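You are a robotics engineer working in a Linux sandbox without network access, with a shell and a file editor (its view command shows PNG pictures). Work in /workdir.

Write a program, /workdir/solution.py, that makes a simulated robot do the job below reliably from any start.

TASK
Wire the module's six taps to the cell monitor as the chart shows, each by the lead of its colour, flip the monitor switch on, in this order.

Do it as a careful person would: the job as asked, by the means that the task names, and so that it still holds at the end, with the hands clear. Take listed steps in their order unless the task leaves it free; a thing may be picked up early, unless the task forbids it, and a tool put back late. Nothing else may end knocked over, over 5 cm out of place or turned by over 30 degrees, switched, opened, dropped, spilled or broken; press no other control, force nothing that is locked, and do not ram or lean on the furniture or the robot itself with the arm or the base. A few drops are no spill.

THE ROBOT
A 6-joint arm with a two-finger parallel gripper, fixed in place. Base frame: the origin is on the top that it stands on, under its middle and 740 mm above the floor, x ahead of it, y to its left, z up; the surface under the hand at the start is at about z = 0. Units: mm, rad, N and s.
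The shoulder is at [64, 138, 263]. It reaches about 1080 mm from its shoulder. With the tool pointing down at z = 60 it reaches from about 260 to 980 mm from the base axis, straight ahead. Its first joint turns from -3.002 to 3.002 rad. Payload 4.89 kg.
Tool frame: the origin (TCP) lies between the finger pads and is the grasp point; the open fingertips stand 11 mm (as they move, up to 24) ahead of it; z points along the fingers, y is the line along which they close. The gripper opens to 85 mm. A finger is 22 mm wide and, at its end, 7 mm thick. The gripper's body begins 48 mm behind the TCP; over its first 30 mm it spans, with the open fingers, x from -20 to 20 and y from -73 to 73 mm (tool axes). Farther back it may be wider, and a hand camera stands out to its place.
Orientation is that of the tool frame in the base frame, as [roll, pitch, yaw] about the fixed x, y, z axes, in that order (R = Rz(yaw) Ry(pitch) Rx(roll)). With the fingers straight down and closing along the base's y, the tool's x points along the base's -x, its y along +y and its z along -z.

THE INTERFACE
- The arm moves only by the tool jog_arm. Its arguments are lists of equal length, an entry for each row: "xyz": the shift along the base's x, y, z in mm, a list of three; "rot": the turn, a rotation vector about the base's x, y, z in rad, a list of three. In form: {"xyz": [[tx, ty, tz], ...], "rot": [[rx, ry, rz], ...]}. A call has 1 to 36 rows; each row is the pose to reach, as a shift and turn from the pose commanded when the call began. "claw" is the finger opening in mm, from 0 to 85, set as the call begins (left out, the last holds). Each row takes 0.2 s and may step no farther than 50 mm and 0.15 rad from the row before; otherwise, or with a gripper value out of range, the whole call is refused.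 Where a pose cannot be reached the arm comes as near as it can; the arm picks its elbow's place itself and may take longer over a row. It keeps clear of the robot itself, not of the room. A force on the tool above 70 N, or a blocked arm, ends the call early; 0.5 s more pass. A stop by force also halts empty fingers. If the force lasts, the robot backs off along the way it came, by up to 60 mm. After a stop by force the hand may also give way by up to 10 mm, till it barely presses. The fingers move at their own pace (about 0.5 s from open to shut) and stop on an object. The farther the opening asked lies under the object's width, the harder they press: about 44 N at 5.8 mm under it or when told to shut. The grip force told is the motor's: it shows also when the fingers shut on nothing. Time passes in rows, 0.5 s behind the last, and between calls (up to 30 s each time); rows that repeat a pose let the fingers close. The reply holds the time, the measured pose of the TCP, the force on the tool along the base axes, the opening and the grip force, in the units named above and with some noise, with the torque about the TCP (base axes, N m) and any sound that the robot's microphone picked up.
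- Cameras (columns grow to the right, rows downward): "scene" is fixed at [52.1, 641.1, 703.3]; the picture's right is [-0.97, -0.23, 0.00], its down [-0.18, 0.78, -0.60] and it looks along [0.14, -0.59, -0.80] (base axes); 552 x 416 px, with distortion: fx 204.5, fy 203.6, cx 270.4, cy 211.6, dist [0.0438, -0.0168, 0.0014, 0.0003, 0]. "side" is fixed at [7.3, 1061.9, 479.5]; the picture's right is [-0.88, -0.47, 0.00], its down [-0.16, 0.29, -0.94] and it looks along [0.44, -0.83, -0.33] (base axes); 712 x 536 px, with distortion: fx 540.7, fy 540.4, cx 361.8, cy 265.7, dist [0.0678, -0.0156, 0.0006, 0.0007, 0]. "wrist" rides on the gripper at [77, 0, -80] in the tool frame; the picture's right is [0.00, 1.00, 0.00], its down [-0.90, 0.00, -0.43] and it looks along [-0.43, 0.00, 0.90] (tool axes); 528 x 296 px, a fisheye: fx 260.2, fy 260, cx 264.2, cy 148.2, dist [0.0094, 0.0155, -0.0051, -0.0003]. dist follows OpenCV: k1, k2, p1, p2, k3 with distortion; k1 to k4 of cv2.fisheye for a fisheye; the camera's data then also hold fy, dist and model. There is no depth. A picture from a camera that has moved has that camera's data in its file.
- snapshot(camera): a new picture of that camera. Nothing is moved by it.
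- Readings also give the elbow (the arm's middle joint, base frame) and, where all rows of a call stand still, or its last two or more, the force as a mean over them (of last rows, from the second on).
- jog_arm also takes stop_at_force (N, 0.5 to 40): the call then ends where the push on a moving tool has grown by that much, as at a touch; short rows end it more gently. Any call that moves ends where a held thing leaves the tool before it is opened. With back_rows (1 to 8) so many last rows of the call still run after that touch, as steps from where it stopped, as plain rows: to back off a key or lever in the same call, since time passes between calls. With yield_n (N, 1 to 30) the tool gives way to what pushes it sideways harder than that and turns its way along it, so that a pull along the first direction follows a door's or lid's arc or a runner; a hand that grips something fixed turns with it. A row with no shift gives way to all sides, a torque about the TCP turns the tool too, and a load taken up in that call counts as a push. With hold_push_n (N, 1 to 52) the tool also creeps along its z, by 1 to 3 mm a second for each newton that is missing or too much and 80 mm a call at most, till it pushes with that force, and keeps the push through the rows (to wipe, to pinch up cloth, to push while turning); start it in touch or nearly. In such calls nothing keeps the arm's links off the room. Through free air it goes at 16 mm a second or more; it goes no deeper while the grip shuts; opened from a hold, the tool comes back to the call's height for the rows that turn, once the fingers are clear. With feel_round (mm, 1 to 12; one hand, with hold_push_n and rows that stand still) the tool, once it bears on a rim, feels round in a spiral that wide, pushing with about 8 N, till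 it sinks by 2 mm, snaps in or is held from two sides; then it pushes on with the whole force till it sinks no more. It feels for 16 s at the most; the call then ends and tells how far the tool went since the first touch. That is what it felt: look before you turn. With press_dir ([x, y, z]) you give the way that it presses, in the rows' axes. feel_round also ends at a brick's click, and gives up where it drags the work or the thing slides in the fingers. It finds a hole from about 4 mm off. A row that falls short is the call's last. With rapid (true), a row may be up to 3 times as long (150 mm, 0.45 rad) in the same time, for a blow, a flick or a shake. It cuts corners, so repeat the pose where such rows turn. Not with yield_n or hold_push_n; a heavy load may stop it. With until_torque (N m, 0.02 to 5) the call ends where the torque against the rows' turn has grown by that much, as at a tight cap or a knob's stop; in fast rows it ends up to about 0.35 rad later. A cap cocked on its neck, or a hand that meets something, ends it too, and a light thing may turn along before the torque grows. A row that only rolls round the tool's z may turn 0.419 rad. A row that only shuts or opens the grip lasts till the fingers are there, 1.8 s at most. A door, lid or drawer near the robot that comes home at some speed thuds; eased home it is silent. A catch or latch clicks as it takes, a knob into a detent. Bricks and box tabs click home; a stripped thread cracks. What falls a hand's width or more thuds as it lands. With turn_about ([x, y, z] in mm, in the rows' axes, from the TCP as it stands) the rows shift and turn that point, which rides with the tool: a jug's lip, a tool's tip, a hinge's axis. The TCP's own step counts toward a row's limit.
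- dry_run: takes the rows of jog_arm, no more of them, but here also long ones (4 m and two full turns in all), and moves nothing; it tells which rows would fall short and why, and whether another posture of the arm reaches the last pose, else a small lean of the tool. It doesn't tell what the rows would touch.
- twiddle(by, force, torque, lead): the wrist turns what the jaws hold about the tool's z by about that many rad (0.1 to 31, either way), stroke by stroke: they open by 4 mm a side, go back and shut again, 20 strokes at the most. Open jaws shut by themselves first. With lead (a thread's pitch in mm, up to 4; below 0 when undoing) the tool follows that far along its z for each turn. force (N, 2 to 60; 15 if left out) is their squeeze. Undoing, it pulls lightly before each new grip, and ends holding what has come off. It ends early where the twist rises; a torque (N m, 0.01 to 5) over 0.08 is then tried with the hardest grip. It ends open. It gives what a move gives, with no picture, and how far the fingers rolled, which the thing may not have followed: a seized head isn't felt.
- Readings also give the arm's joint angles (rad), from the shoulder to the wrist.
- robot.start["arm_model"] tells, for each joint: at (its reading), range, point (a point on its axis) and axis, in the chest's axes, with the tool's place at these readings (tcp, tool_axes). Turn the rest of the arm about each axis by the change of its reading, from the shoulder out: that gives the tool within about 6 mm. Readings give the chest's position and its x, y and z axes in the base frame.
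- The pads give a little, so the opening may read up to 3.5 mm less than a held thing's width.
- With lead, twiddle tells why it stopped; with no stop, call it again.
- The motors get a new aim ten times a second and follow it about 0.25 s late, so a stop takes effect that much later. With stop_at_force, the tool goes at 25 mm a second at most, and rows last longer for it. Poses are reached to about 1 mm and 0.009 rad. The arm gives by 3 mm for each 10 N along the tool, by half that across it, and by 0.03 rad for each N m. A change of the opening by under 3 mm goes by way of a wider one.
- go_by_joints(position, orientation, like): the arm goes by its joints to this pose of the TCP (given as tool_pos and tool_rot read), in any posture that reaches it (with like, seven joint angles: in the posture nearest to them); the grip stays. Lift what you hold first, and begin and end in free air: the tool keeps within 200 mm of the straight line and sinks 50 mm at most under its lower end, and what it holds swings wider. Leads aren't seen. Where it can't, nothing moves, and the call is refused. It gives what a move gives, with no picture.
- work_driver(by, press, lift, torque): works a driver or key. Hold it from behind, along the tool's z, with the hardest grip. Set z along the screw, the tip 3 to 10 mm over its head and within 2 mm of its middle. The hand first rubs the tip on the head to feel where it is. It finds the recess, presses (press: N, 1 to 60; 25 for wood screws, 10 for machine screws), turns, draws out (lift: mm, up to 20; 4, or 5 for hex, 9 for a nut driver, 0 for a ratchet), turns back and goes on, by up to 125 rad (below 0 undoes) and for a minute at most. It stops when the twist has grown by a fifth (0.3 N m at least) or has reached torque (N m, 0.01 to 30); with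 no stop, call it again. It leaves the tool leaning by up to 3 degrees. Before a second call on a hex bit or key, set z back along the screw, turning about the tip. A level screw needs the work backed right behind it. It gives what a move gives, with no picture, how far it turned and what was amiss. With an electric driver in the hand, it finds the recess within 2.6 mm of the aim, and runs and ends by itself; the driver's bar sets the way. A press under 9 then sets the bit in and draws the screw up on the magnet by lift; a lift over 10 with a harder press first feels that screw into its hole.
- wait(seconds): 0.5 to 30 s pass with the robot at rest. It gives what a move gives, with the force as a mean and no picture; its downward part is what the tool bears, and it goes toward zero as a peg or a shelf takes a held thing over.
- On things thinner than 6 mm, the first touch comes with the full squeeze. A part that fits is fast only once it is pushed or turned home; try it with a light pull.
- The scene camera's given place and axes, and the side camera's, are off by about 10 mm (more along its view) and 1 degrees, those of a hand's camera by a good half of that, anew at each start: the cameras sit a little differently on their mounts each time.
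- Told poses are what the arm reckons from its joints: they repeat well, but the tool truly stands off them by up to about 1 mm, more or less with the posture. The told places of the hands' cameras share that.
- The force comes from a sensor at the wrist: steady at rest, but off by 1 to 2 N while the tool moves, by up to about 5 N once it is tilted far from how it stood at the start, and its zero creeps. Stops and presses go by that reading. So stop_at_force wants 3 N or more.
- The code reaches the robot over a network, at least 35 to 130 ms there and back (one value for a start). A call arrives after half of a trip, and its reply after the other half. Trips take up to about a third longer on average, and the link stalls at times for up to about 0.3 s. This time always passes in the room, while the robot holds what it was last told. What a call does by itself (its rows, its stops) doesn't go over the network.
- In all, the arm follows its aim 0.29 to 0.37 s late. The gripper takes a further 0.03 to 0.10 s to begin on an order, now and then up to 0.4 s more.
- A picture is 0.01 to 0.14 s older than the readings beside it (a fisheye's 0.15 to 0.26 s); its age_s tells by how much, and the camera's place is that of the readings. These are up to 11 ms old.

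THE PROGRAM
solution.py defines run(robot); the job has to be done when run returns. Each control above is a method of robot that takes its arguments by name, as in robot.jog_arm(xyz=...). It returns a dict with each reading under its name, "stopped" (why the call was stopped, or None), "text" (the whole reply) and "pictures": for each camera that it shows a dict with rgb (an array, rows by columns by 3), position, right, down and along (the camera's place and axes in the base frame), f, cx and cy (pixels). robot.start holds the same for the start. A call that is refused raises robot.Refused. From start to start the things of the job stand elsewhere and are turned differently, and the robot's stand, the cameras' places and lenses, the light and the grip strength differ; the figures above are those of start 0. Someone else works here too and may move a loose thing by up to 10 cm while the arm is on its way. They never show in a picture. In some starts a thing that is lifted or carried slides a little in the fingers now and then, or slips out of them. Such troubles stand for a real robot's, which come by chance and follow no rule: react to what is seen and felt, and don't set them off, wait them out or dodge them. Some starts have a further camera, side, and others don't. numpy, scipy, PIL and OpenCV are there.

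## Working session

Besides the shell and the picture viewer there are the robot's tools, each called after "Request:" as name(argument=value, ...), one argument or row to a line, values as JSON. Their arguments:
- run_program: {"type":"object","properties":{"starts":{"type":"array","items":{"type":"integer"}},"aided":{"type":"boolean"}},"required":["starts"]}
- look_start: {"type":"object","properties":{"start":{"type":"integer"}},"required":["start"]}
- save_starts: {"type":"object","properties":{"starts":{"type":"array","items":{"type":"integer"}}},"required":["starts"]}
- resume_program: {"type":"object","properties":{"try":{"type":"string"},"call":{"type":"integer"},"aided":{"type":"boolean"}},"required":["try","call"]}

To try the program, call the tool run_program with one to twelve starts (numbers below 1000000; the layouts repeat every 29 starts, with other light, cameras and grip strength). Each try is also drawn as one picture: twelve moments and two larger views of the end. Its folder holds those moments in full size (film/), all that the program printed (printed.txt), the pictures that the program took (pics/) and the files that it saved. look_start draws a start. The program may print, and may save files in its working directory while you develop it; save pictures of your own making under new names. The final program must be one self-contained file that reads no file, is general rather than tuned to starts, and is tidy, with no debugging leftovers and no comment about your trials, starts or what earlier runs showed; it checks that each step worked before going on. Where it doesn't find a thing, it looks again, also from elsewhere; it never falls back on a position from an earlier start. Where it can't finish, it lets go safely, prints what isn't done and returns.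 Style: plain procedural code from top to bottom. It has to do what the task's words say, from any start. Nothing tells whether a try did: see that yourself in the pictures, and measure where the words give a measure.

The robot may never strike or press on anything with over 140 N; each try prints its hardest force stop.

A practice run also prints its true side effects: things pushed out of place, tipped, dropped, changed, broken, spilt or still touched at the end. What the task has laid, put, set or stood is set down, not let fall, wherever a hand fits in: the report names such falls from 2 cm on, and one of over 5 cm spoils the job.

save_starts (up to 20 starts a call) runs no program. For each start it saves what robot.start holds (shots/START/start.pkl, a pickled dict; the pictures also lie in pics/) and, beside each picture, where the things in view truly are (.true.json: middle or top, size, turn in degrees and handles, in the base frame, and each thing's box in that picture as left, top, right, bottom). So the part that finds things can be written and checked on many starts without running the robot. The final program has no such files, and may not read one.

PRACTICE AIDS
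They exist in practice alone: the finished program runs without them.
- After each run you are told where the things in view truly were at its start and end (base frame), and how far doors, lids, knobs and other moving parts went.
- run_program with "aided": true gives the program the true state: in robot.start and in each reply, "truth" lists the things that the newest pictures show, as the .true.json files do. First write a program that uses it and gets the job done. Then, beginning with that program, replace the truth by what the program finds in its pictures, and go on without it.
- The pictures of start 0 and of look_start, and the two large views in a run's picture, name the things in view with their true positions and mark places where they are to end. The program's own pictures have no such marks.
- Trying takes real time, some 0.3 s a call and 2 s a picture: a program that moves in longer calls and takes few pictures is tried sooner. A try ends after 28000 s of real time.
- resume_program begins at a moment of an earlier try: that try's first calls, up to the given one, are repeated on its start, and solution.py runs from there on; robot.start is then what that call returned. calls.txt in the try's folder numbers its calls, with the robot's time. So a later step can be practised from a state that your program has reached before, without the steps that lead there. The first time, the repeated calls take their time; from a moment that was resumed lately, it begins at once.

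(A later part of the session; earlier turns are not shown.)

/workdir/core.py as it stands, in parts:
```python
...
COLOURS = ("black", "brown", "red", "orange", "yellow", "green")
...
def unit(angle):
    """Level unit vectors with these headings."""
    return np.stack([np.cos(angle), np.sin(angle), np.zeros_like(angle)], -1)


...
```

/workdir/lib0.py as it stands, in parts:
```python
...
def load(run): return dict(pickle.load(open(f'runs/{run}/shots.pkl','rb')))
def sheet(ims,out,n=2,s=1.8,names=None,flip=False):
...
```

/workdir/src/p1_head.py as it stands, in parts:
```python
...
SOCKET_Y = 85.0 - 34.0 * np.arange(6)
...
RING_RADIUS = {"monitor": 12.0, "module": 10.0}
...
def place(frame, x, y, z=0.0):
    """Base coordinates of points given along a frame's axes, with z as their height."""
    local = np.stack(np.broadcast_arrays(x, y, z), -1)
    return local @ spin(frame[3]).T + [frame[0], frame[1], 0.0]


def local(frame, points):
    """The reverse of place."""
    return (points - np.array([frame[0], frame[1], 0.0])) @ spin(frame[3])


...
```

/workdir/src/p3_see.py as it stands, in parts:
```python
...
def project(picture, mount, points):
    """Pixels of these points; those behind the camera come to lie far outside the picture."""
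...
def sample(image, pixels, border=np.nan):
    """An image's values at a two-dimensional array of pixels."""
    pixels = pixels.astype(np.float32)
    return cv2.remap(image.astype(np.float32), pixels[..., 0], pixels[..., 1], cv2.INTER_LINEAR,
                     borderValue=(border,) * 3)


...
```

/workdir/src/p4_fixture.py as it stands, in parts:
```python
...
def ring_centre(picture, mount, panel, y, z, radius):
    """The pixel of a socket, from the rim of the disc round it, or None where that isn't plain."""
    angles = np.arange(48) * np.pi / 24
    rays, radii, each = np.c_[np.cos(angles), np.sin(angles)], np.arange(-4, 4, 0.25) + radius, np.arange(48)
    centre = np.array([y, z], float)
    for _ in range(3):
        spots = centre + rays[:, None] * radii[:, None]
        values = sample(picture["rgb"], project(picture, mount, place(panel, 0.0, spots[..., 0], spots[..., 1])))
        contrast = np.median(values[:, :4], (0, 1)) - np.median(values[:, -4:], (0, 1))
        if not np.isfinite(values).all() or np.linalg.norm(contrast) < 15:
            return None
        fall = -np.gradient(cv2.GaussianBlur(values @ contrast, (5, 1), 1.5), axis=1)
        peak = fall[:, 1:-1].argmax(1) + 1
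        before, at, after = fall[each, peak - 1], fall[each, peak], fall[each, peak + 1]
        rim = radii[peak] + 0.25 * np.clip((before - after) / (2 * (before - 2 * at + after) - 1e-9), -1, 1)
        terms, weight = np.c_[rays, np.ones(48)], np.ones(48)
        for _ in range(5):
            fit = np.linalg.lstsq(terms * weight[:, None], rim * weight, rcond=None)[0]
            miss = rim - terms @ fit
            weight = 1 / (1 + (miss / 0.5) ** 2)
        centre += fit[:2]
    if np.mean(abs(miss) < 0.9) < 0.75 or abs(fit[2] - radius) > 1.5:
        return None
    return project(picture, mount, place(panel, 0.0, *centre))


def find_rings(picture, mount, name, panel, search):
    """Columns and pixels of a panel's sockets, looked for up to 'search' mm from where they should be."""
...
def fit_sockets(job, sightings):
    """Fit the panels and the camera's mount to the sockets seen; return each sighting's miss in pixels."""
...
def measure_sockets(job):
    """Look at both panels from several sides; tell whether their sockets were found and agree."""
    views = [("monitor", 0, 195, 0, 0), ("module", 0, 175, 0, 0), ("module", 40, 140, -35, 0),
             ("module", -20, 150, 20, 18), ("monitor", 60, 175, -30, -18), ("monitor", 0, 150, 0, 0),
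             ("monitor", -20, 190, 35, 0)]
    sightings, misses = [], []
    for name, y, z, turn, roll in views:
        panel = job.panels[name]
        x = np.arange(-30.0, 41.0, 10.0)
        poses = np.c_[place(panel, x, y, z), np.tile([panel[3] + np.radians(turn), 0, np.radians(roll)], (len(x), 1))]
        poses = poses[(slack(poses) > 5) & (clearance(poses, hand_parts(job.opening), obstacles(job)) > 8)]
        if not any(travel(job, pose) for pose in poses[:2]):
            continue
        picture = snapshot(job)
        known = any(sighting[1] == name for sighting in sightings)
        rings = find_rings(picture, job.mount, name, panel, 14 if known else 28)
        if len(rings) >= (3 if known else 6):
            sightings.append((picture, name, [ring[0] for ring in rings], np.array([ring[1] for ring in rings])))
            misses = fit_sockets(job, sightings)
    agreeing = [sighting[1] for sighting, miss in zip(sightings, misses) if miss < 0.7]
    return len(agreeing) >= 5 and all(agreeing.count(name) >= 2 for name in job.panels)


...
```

View /workdir/a.png

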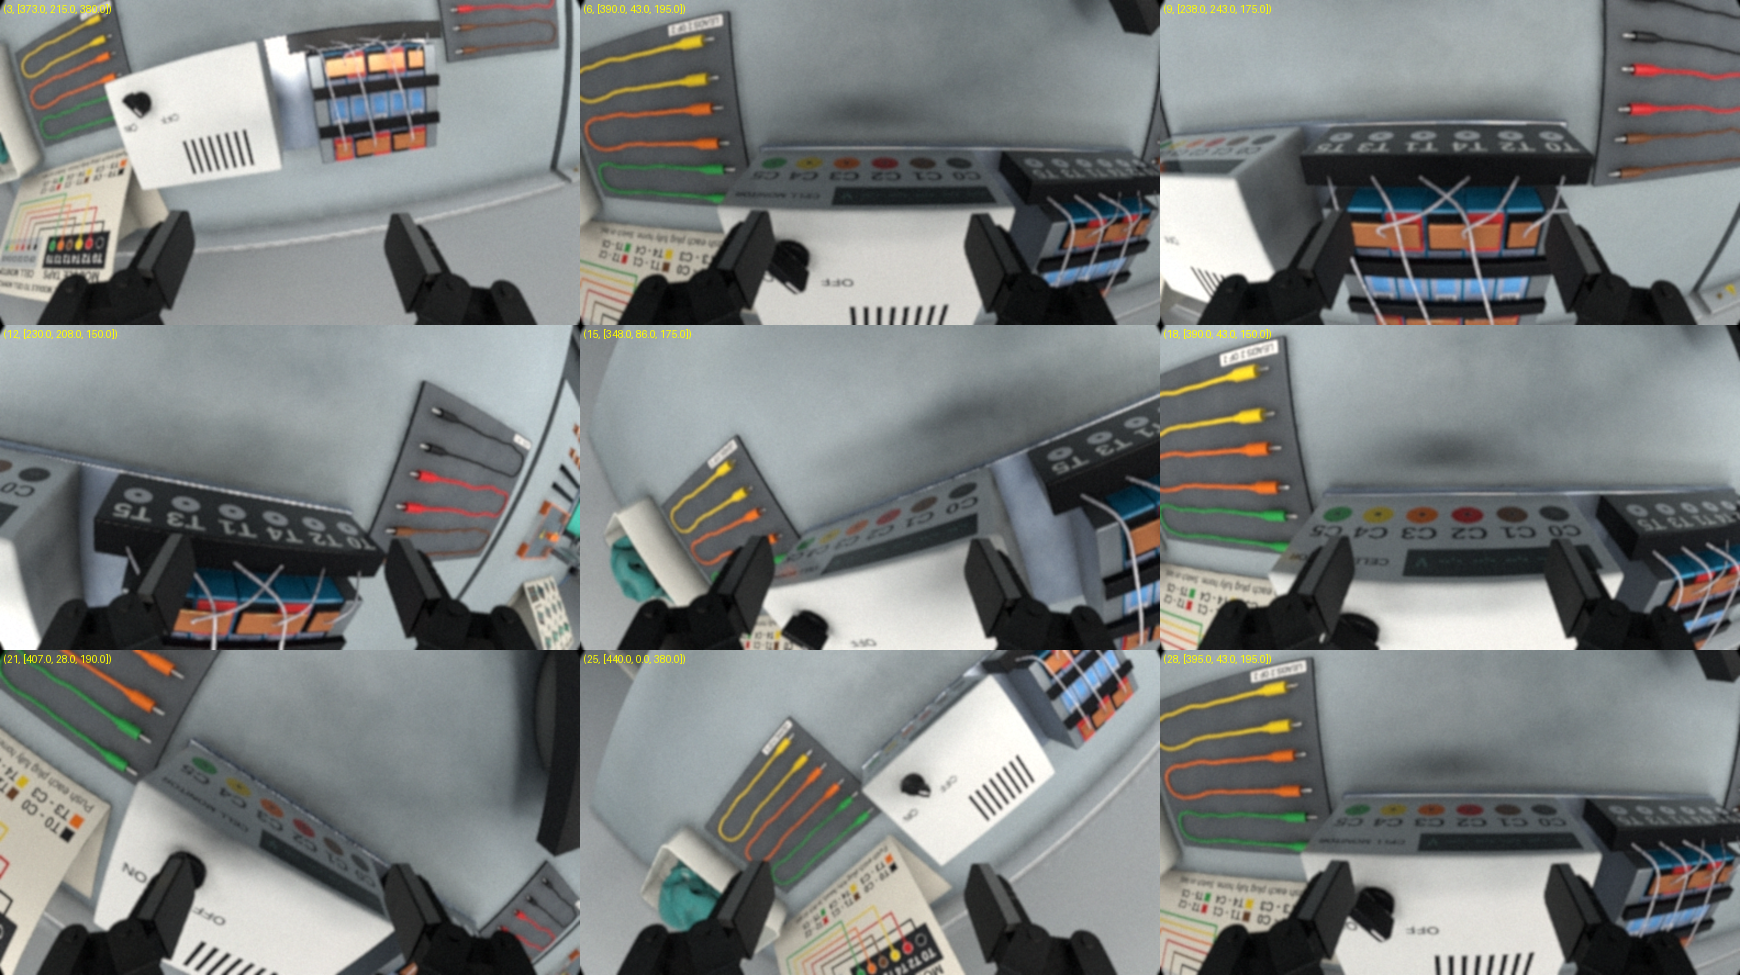

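```bash
cd /workdir && cat src/p1_head.py src/p2_move.py src/p3_see.py src/p4_fixture.py > core.py && cat > d1.py <<'E'
import pickle,core
from core import *
np.set_printoptions(suppress=True,precision=2,linewidth=200)
S=pickle.load(open('runs/014_start3/shots.pkl','rb'))
mount=np.r_[2.71,1.37,-3.23,-1.33e-3,-5.18e-3,-3.51e-3]
P={'monitor':np.r_[414.7,63.57,50.06,np.radians(44.28)],'module':np.r_[237.94,239.85,49.89,np.radians(44.34)]}
def rc(picture, mount, panel, y, z, radius):
    angles = np.arange(48) * np.pi / 24
    rays, radii, each = np.c_[np.cos(angles), np.sin(angles)], np.arange(-4, 4, 0.25) + radius, np.arange(48)
    centre = np.array([y, z], float)
    for _ in range(3):
        spots = centre + rays[:, None] * radii[:, None]
        values = sample(picture["rgb"], project(picture, mount, place(panel, 0.0, spots[..., 0], spots[..., 1])))
        contrast = np.median(values[:, :4], (0, 1)) - np.median(values[:, -4:], (0, 1))
        if not np.isfinite(values).all(): return 'out'
        fall = -np.gradient(cv2.GaussianBlur(values @ contrast, (5, 1), 1.5), axis=1)
        peak = fall[:, 1:-1].argmax(1) + 1
        before, at, after = fall[each, peak - 1], fall[each, peak], fall[each, peak + 1]
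        rim = radii[peak] + 0.25 * np.clip((before - after) / (2 * (before - 2 * at + after) - 1e-9), -1, 1)
        terms, weight = np.c_[rays, np.ones(48)], np.ones(48)
        for _ in range(5):
            fit = np.linalg.lstsq(terms * weight[:, None], rim * weight, rcond=None)[0]
            miss = rim - terms @ fit
            weight = 1 / (1 + (miss / 0.5) ** 2)
        centre += fit[:2]
    return np.r_[np.linalg.norm(contrast),np.mean(abs(miss)<0.9),fit[2],centre-[y,z]]
ims=[]
for s,n in zip(S[1:7],['monitor','module','module','monitor','monitor','monitor']):
    print(s['call'],n)
    for y in SOCKET_Y: print('  ',rc(s['pic'],mount,P[n],y,50.,RING_RADIUS[n]))
    y,z=np.meshgrid(np.arange(110,-110,-.25),np.arange(75,25,-.25))
    ims.append(sample(s['pic']['rgb'],project(s['pic'],mount,place(P[n],0.,y,z)),0).clip(0,255).astype(np.uint8))
from PIL import Image
Image.fromarray(np.vstack([np.hstack(ims[:2]),np.hstack(ims[2:4]),np.hstack(ims[4:])])).save('a.png')
E
python d1.py
```

```text
6 monitor
   [72.21  0.77 11.82 -0.31 -0.64]
   [67.99  0.81 11.61 -0.33 -0.61]
   [68.04  0.83 11.82 -0.06 -0.74]
   [57.5   0.73 11.55 -0.24 -0.25]
   [44.04  0.71 11.91 -0.11 -0.24]
   [55.03  0.75 11.63  0.1  -0.04]
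9 module
   [103.62   0.75  10.14   0.7    0.3 ]
   [110.48   0.75  10.47   0.36   0.73]
   [110.35   0.69  10.29   0.92   0.67]
   [104.74   0.79  10.28   0.95   0.85]
   [105.52   0.75  10.21   1.03   0.63]
   [93.    0.79 10.25  0.68  0.18]
12 module
   [100.59   0.81  10.25   0.07  -0.13]
   [115.15   0.85  10.25  -0.01  -0.4 ]
   [121.39   0.94  10.33   0.02  -0.06]
   [126.03   0.88  10.31   0.04   0.06]
   [125.52   0.98  10.42  -0.06  -0.23]
   [123.13   0.98  10.23   0.02  -0.01]
15 monitor
   [97.65  0.81 11.65 -0.15 -0.22]
   [74.02  0.71 11.45  0.42  0.43]
   [60.05  0.73 11.78  0.18  0.01]
   [43.37  0.65 11.78  0.87  0.37]
   [30.62  0.46 11.87  1.14  0.25]
   [40.49  0.46 11.48  0.6  -0.14]
18 monitor
   [104.14   0.88  11.85   0.07  -0.09]
   [94.58  0.96 11.65  0.07  0.02]
   [98.02  0.94 11.57 -0.03  0.27]
   [84.14  0.98 11.76 -0.11 -0.1 ]
   [66.65  0.94 11.66 -0.12 -0.01]
   [83.51  0.9  11.68  0.16  0.09]
21 monitor
   [58.82  0.65 11.81  0.93 -2.08]
   [59.09  0.73 11.75  0.35 -2.06]
   [61.28  0.65 11.77 -0.01 -2.32]
   [55.89  0.73 11.33 -0.02 -1.62]
   [43.86  0.71 11.8  -0.4  -2.23]
   [61.87  0.79 11.92 -0.63 -2.34]
```

View /workdir/a.png

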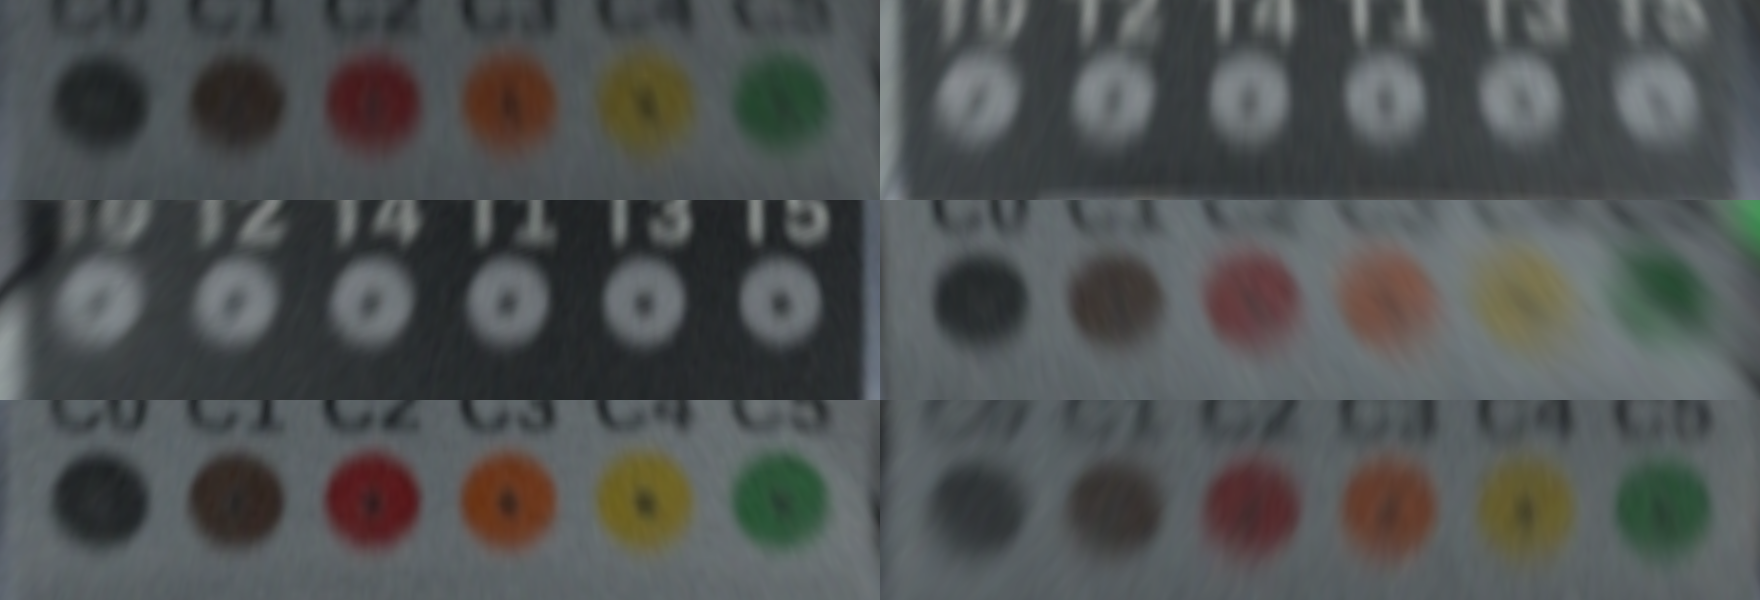

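```bash
cd /workdir && python - <<'E'
s=open('src/p4_fixture.py').read()
s=s.replace("cv2.GaussianBlur(values @ contrast, (5, 1), 1.5)","cv2.GaussianBlur(values @ contrast, (9, 3), 2.5, borderType=cv2.BORDER_REPLICATE)")
s=s.replace("weight = 1 / (1 + (miss / 0.5) ** 2)","weight = 1 / (1 + (miss / 0.7) ** 2)")
s=s.replace("np.mean(abs(miss) < 0.9) < 0.75","np.mean(abs(miss) < 1.3) < 0.72")
s=s.replace("len(rings) >= (3 if known else 6)","len(rings) >= (3 if known else 6)")
open('src/p4_fixture.py','w').write(s)
E
cat src/p1_head.py src/p2_move.py src/p3_see.py src/p4_fixture.py > core.py && cat > d2.py <<'E'
import pickle,core,sys
from core import *
np.set_printoptions(suppress=True,precision=2,linewidth=200)
for st in (3,0,5,7,17,18):
    S=pickle.load(open(f'runs/014_start{st}/shots.pkl','rb'))
    job=SimpleNamespace(mount=np.zeros(6),panels=dict(S[1]['panels']))
    sight=[];cnt=[]
    for s in S[1:8]:
        if not s['panels'] or s['tag']: break
        name='monitor' if local(job.panels['monitor'],s['pose'][:3])[1]<125 else 'module'
        known=any(x[1]==name for x in sight)
        r=find_rings(s['pic'],job.mount,name,job.panels[name],14 if known else 28); cnt.append(len(r))
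        if len(r)>=(3 if known else 6):
            sight.append((s['pic'],name,[a[0] for a in r],np.array([a[1] for a in r]))); m=fit_sockets(job,sight)
    print(st,cnt,np.array(m),job.mount*[1,1,1,1e3,1e3,1e3],job.panels['monitor']*[1,1,1,57.3],local(job.panels['monitor'],job.panels['module'][:3]))
    if st!=3: print('    old',S[-1]['mount']*[1,1,1,1e3,1e3,1e3],S[-1]['panels']['monitor']*[1,1,1,57.3])
print([ (t['name'] if 'name' in t else t) for t in S[-1]['truth']][:30]); print(S[-1]['truth'][0])
E
python d2.py
```

```text
3 [6, 6, 6, 5, 6, 6] [0.24 0.13 0.1  0.2  0.18 0.17] [  0.56   0.81  -2.74  -5.05  -1.47 -12.95] [415.82  62.96  49.55  44.93] [ -0.22 250.12  49.44]
0 [6, 6, 5, 6, 6, 6, 6] [0.17 0.13 0.12 0.13 0.17 0.13 0.09] [  4.47  -4.18   1.5  -12.91   1.06   9.94] [342.59   0.32  49.71  -0.45] [  0.4  250.66  49.94]
    old [  4.27  -3.89   1.57 -11.32   1.52  10.14] [342.57   0.21  49.65  -0.43]
5 [6, 6, 5, 6, 6, 6, 6] [0.25 0.05 0.06 0.05 0.09 0.08 0.14] [-4.77  0.76 -2.76  8.03 10.07  0.49] [ 271.1  -200.46   50.09  -45.58] [ -0.05 249.9   50.16]
    old [-4.72  0.96 -2.71  9.29 10.02  1.95] [ 271.06 -200.37   50.15  -45.68]
7 [6, 6, 5, 6, 6, 6, 6] [0.17 0.08 0.09 0.08 0.1  0.1  0.12] [ -3.22  -0.32   3.97  -4.53  -5.11 -14.73] [339.56 148.4   49.98   0.36] [  1.88 250.03  49.94]
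    old [ -3.12  -0.3    4.01  -4.64  -5.75 -14.78] [339.65 148.35  49.95   0.37]
17 [6, 6, 5, 6, 6, 6, 6] [0.38 0.12 0.15 0.09 0.13 0.27 0.2 ] [-6.06 -1.2  -0.52  2.2  -0.15 -3.93] [ 318.43 -550.45   50.12   -1.26] [  1.25 249.83  49.78]
    old [-6.02 -1.34 -0.52  1.69 -0.18 -4.3 ] [ 318.41 -550.39   50.09   -1.26]
18 [6, 6, 6, 6, 6, 6, 6] [0.32 0.1  0.12 0.09 0.34 0.17 0.26] [  2.43  -1.09   3.36 -15.23   0.     8.67] [ 240.58 -239.44   49.49  -45.36] [ -1.86 250.8   49.93]
    old [  2.2   -0.83   3.43 -13.61   0.57   9.22] [ 240.46 -239.49   49.39  -45.37]
['black lead', 'black plug', 'black plug', 'brown lead', 'brown plug', 'brown plug', 'red lead', 'red plug', 'red plug', 'orange lead', 'orange plug', 'orange plug', 'yellow lead', 'yellow plug', 'yellow plug', 'green lead']
{'name': 'black lead', 'centre': [567.0, 227.0, 10.0], 'corners': [[628.0, 308.0, 10.0], [472.0, 161.0, 14.0], [500.0, 132.0, 14.0], [648.0, 284.0, 10.0]], 'top_z': 14.0}
```

```bash
cd /workdir && python -c "
from lib0 import *
ims=[];nm=[]
for st in (0,5,17,18):
    S=pickle.load(open(f'runs/014_start{st}/shots.pkl','rb'))
    for k in (-6,-5,-2): ims.append(S[k]['pic']['rgb']); nm.append((st,S[k]['tag']))
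sheet(ims,'a.png',n=3,s=1.1,names=nm)
print([t for t in S[-1]['truth'] if 'plug' in t['name']][:2])
"
```

```text
[{'name': 'black plug', 'centre': [455.0, 144.0, 14.0], 'size': [12.0, 12.0, 50.0], 'yaw': 135.0, 'tilt': 90, 'foot_top_z': [8.0, 20.0]}, {'name': 'black plug', 'centre': [484.0, 116.0, 14.0], 'size': [12.0, 12.0, 50.0], 'yaw': 135.0, 'tilt': 90, 'foot_top_z': [8.0, 20.0]}]
```

View /workdir/a.png

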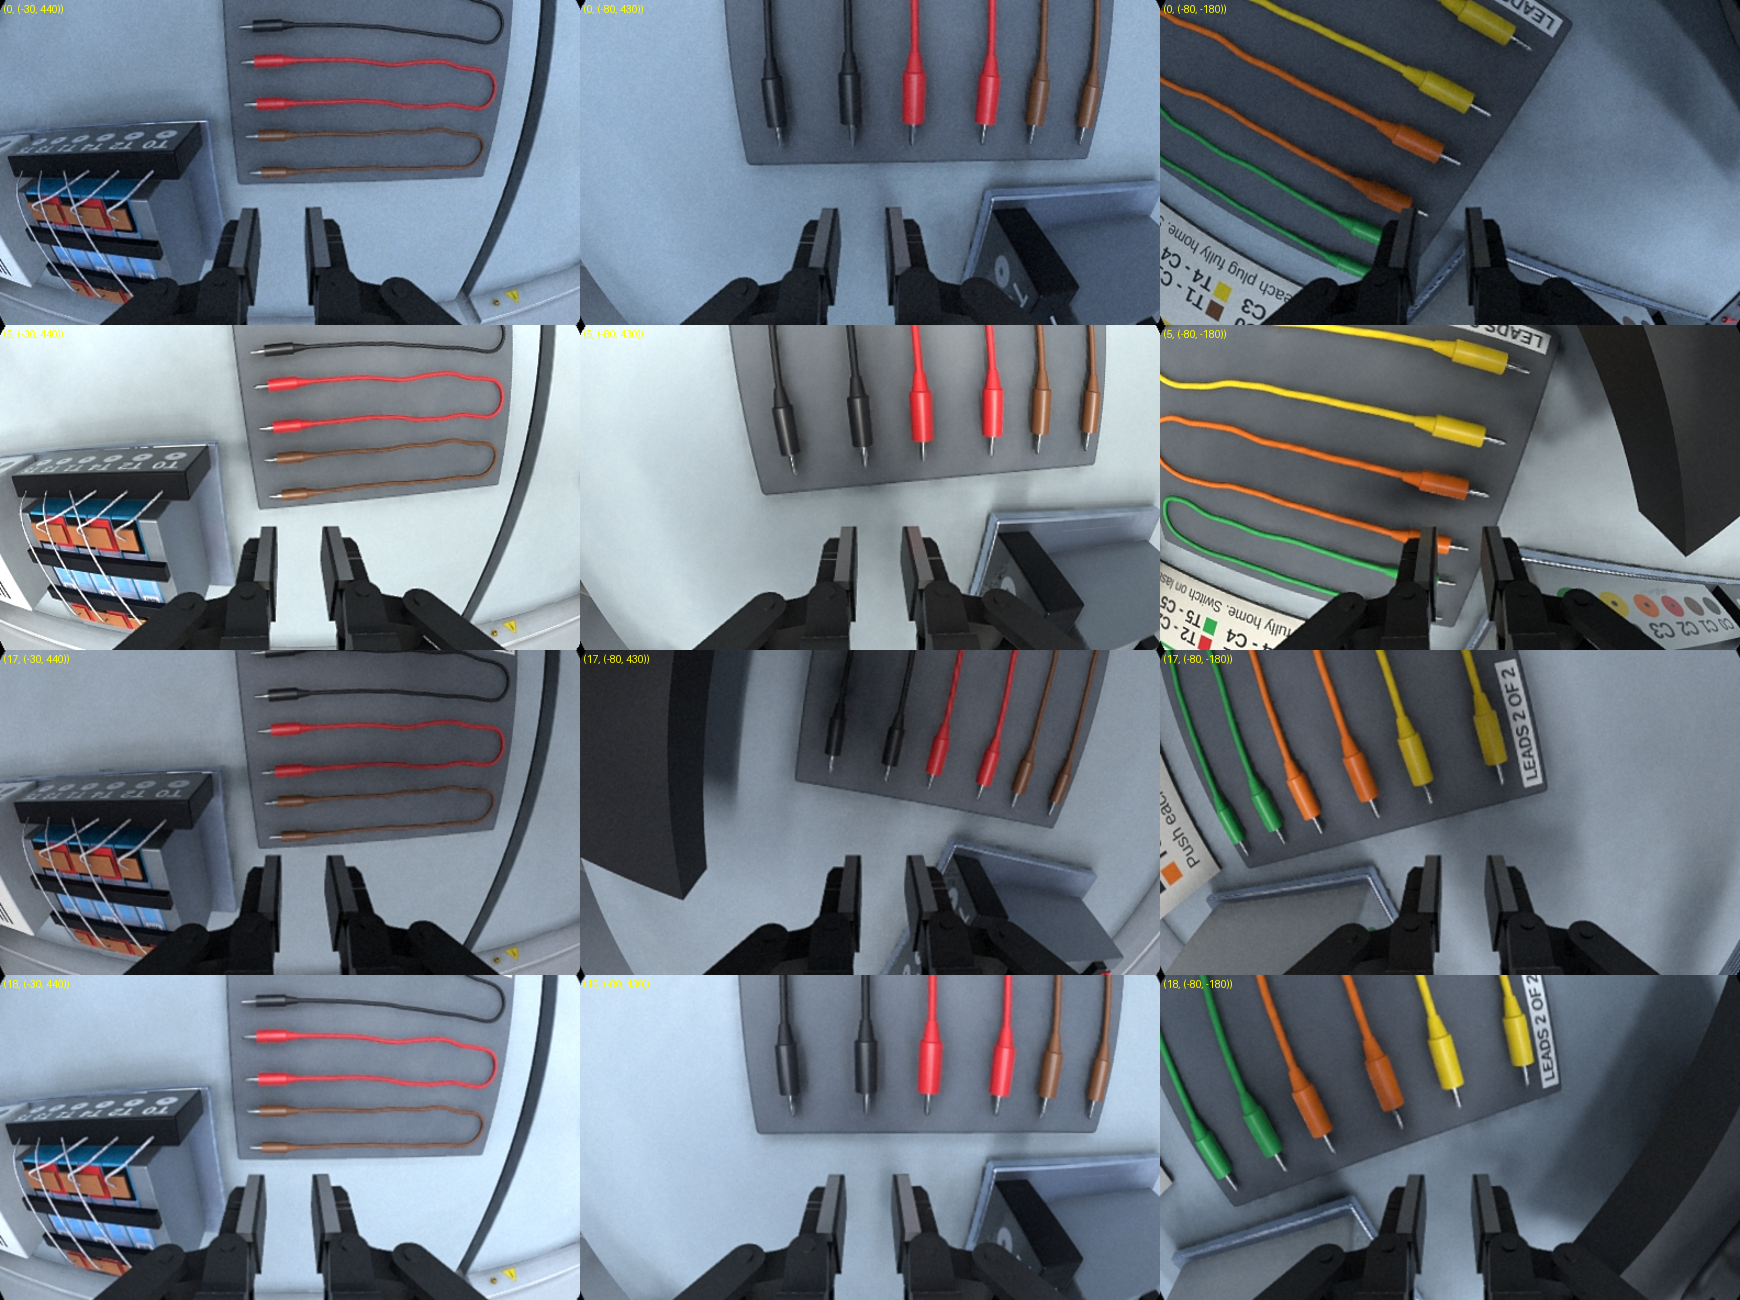

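```bash
cd /workdir && cat > d3.py <<'E'
import pickle,core,sys,glob
from core import *
np.set_printoptions(suppress=True,precision=2,linewidth=200)
import colorsys
rows=[]
for st in (0,5,7,17,18):
    S=pickle.load(open(f'runs/014_start{st}/shots.pkl','rb'))
    for s in S[-6:]:
        pic=s['pic']; white=np.median(pic['rgb'][:170].reshape(-1,3),0)
        for t in s['truth']:
            if 'plug' not in t['name']: continue
            h=np.radians(t['yaw']+90); fr=np.r_[np.array(t['centre'])+11*unit(h),h]
            x,y=np.meshgrid(np.arange(-23,-3.),np.arange(-4,4.1))
            px=project(pic,s['mount'],place(fr,x,y,17.))
            if px[...,1].max()>175: continue
            v=sample(pic['rgb'],px).reshape(-1,3)
            if not np.isfinite(v).all(): continue
            x,y=np.meshgrid(np.arange(-23,-3.),[-13,-12,12,13])
            b=np.nanmedian(sample(pic['rgb'],project(pic,s['mount'],place(fr,x,y,10.))).reshape(-1,3),0)
            c=np.median(v,0); rows.append((t['name'].split()[0],st,c,b,white))
for col in COLOURS:
    for st in (0,5,7,17,18):
        r=[x for x in rows if x[0]==col and x[1]==st]
        if not r: continue
        c=np.array([x[2] for x in r]);b=np.array([x[3] for x in r]);w=np.array([x[4] for x in r])
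        n=c/(w/w.mean(1,keepdims=True))
        hs=np.array([colorsys.rgb_to_hsv(*k) for k in n]); hs[:,0]=(hs[:,0]*360+90)%360-90
        print(col,st,len(r),c.mean(0).round(),b.mean(0).round(),'H',hs[:,0].min().round(),hs[:,0].max().round(),'S',hs[:,1].min().round(2),hs[:,1].max().round(2),'V/b',(hs[:,2]/b.mean(1)).min().round(2),(hs[:,2]/b.mean(1)).max().round(2))
E
python d3.py
```

```text
black 0 5 [44. 51. 60.] [ 75.  87. 103.] H -42.0 229.0 S 0.02 0.07 V/b 0.46 0.75
black 5 5 [66. 67. 69.] [110. 115. 120.] H 37.0 200.0 S 0.01 0.05 V/b 0.44 0.85
black 7 5 [50. 55. 59.] [ 82.  91. 100.] H -66.0 168.0 S 0.01 0.04 V/b 0.5 0.73
black 17 5 [37. 39. 43.] [70. 74. 82.] H -14.0 202.0 S 0.01 0.13 V/b 0.45 0.63
black 18 5 [66. 72. 81.] [110. 121. 137.] H 16.0 200.0 S 0.01 0.09 V/b 0.48 0.72
brown 0 6 [101.  77.  67.] [ 72.  83. 100.] H 20.0 23.0 S 0.45 0.57 V/b 1.3 1.47
brown 5 6 [143.  98.  73.] [112. 114. 119.] H 21.0 23.0 S 0.49 0.57 V/b 1.22 1.32
brown 7 6 [109.  81.  66.] [79. 86. 94.] H 21.0 24.0 S 0.45 0.53 V/b 1.3 1.46
brown 17 6 [94. 70. 61.] [73. 78. 86.] H 19.0 27.0 S 0.38 0.46 V/b 1.12 1.36
brown 18 6 [145. 106.  89.] [104. 112. 127.] H 19.0 24.0 S 0.45 0.53 V/b 1.32 1.45
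red 0 6 [173.  52.  65.] [ 74.  85. 102.] H -2.0 -1.0 S 0.7 0.75 V/b 2.25 2.34
red 5 6 [235.  72.  76.] [110. 115. 119.] H -1.0 -0.0 S 0.64 0.73 V/b 1.94 2.18
red 7 6 [179.  56.  62.] [79. 86. 94.] H -1.0 0.0 S 0.69 0.72 V/b 2.17 2.38
red 17 6 [162.  48.  54.] [76. 80. 88.] H -1.0 0.0 S 0.67 0.75 V/b 2.01 2.16
red 18 6 [238.  77.  89.] [107. 117. 134.] H -1.0 -0.0 S 0.66 0.74 V/b 2.11 2.33
orange 0 5 [144.  76.  37.] [49. 57. 68.] H 18.0 20.0 S 0.78 0.82 V/b 2.61 3.07
orange 5 5 [208. 105.  43.] [83. 86. 89.] H 20.0 23.0 S 0.78 0.81 V/b 2.11 2.77
orange 7 6 [180.  92.  43.] [66. 73. 79.] H 17.0 21.0 S 0.75 0.83 V/b 2.14 3.04
orange 17 6 [172.  87.  40.] [61. 64. 71.] H 18.0 21.0 S 0.73 0.83 V/b 2.51 3.42
orange 18 6 [188.  98.  49.] [69. 76. 86.] H 17.0 21.0 S 0.74 0.81 V/b 2.36 3.01
yellow 0 5 [138. 128.  37.] [48. 55. 64.] H 43.0 46.0 S 0.73 0.85 V/b 2.68 3.19
yellow 5 5 [222. 191.  47.] [92. 94. 95.] H 45.0 47.0 S 0.74 0.81 V/b 1.5 2.93
yellow 7 5 [184. 165.  50.] [76. 81. 81.] H 43.0 46.0 S 0.67 0.79 V/b 2.07 2.9
yellow 17 6 [168. 146.  39.] [72. 76. 81.] H 46.0 49.0 S 0.73 0.83 V/b 1.67 2.76
yellow 18 5 [212. 191.  52.] [ 90.  96. 100.] H 45.0 46.0 S 0.72 0.84 V/b 2.12 2.72
```

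```bash
cd /workdir && python -c "
from lib0 import *
for r in ('005_start0','007_start0','008_start0'):
    S=load(r); print(r,list(S)[:30])
"; cat runs/008_start0/solution.py | tail -60
```

```text
005_start0 ['over', 'a', 'b', 'c', 'd', 'e', 'f', 'g', 'h', 'i', 'j', 'k', 'l', 'm', 'n', 'o']
007_start0 ['pre', 'grip', 'lift', 'high', 'front', 'in', 'out', 'end']
008_start0 ['pre[0, 0]', 'in[0, 0]', 'pre[2.5, 0]', 'in[2.5, 0]', 'pre[-2.5, 0]', 'in[-2.5, 0]', 'pre[0, 2.5]', 'in[0, 2.5]', 'pre[0, -2.5]', 'in[0, -2.5]']
import numpy as np, pickle
from scipy.spatial.transform import Rotation as Rot
np.set_printoptions(suppress=True,precision=2,linewidth=200)
def hand(yaw,pitch=0,roll=0):
    return (Rot.from_euler('z',yaw)*Rot.from_euler('x',roll)*Rot.from_euler('y',-pitch)).as_matrix()@np.diag([-1.,1,-1])
st={};shots=[]
def meas(r): return np.array(r['tool_pos'],float),Rot.from_euler('xyz',r['tool_rot']).as_matrix()
def init(robot):
    st['robot']=robot;st['p'],st['R']=meas(robot.start)
def go(p,R=None,step=35,hold=2,quiet=False,**kw):
    p=np.array(p,float);R=st['R'] if R is None else R
    d=p-st['p']; rv=Rot.from_matrix(R@st['R'].T).as_rotvec()
    n=int(max(1,np.ceil(np.linalg.norm(d)/step),np.ceil(np.linalg.norm(rv)/0.14)))
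    f=np.r_[np.arange(1,n+1)/n,[1]*hold]
    r=st['robot'].jog_arm(xyz=[list(d*a) for a in f],rot=[list(rv*a) for a in f],**kw)
    st['p'],st['R']=p,R
    if 'out of reach' in r['text'] or r['stopped']: st['p'],st['R']=meas(r)
    mp,mR=meas(r)
    if not quiet: print('->',p,'err',mp-p,Rot.from_matrix(mR@R.T).as_rotvec()*1000,'F',r.get('mean force',r['contact_force']),'T',r['ft_torque'],'gap',r['finger_gap'],r['finger_force'],r['stopped'] or '',[l for l in r['text'].split('\n') if l.startswith(('heard','out of'))] or '')
    return r
def settle(p,R):
    r=go(p,R)
    for i in range(2):
        mp,mR=meas(r);r=go(st['p']+p-mp,R@mR.T@st['R'],quiet=True)
    mp,mR=meas(r);print('settled',mp-p,Rot.from_matrix(mR@R.T).as_rotvec()*1000)
    return r
def snap(tag,cam='wrist'):
    r=st['robot'].snapshot(camera=cam); shots.append((tag,r))
    print('SNAP',tag,[(t['name'],t['centre'],t.get('yaw'),t.get('tilt')) for t in r.get('truth',[]) if st.get('watch','~') in t['name'] and 'plug' in t['name']])
    pickle.dump(shots,open('shots.pkl','wb'));return r
def run(robot):
    init(robot);st['watch']='black'
    psi=-0.0105;n=np.array([np.cos(psi),np.sin(psi),0]);t=np.array([-n[1],n[0],0]);up=np.array([0,0,1.])
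    O=np.array([342.25,0,50.])
    go([300,100,200],hand(0),claw=12)
    for y,roll,pitch in ((85,-15,0),(51,-24,0),(17,33,0),(-17,26,0),(-51,19,0),(-85,13,0),(-85,30,0),(267,0,0),(267,-20,0),(267,0,10),(267,0,-5)):
        R=hand(psi,np.radians(pitch),np.radians(roll));H=O+y*t-19*R[:,2]
        go(H-36*n+[0,0,110],R,quiet=True);r=go(H-36*n,quiet=True)
        if 'out of reach' in r['text']: print('short')
        r=go(H-8*n,step=2,stop_at_force=4,quiet=True)
        print(y,roll,pitch,'contact at',(meas(r)[0]-H)@n,r['contact_force'],r['ft_torque'])
        go(H-36*n,quiet=True);go(H-36*n+[0,0,110],quiet=True)
    go([300,400,200],hand(0),claw=24,quiet=True)
    R=hand(-np.pi/2)
    go([220,435,70],R,quiet=True)
    go([220,435,33.5],step=8)
    go(st['p'],claw=0,hold=3)
    go(st['p']+[0,0,70],step=15,quiet=True)
    R=hand(psi)
    H=np.array([345.76,335.57,50.])+up*19.5-22*n
    go(H-30*n+[0,0,35],R,step=20,quiet=True)
    base=H-17*n
    for off in ([0,0],[2.5,0],[-2.5,0],[0,2.5],[0,-2.5]):
        print('OFF',off)
        o=off[0]*t+off[1]*up
        go(base+o,R);snap('pre%s'%off)
        r=robot.jog_arm(xyz=[[0,0,0]]*3,rot=[[0,0,0]]*3,hold_push_n=16,feel_round=4,press_dir=list(n))
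        print(r['text'].split('joint angles')[0].replace('\n','; '),r['text'].split('elbow')[1].replace('\n','; ')[:700]);st['p'],st['R']=meas(r)
        snap('in%s'%off)
        go(st['p']-22*n,step=4)
```

```bash
cd /workdir && python -c "
from lib0 import *
ims=[];nm=[]
S=load('007_start0')
for k in ['pre', 'grip', 'lift', 'high', 'front', 'in', 'out', 'end']:
    p=S[k]['pictures']['wrist']; ims.append(p['rgb'][130:296,180:346]); nm.append(k)
S=load('008_start0')
for k in ['pre[0, 0]', 'in[0, 0]']:
    p=S[k]['pictures']['wrist']; ims.append(p['rgb'][130:296,180:346]); nm.append(k)
sheet(ims,'a.png',n=5,s=2.1,names=nm)
"
```

```text
(no output)
```

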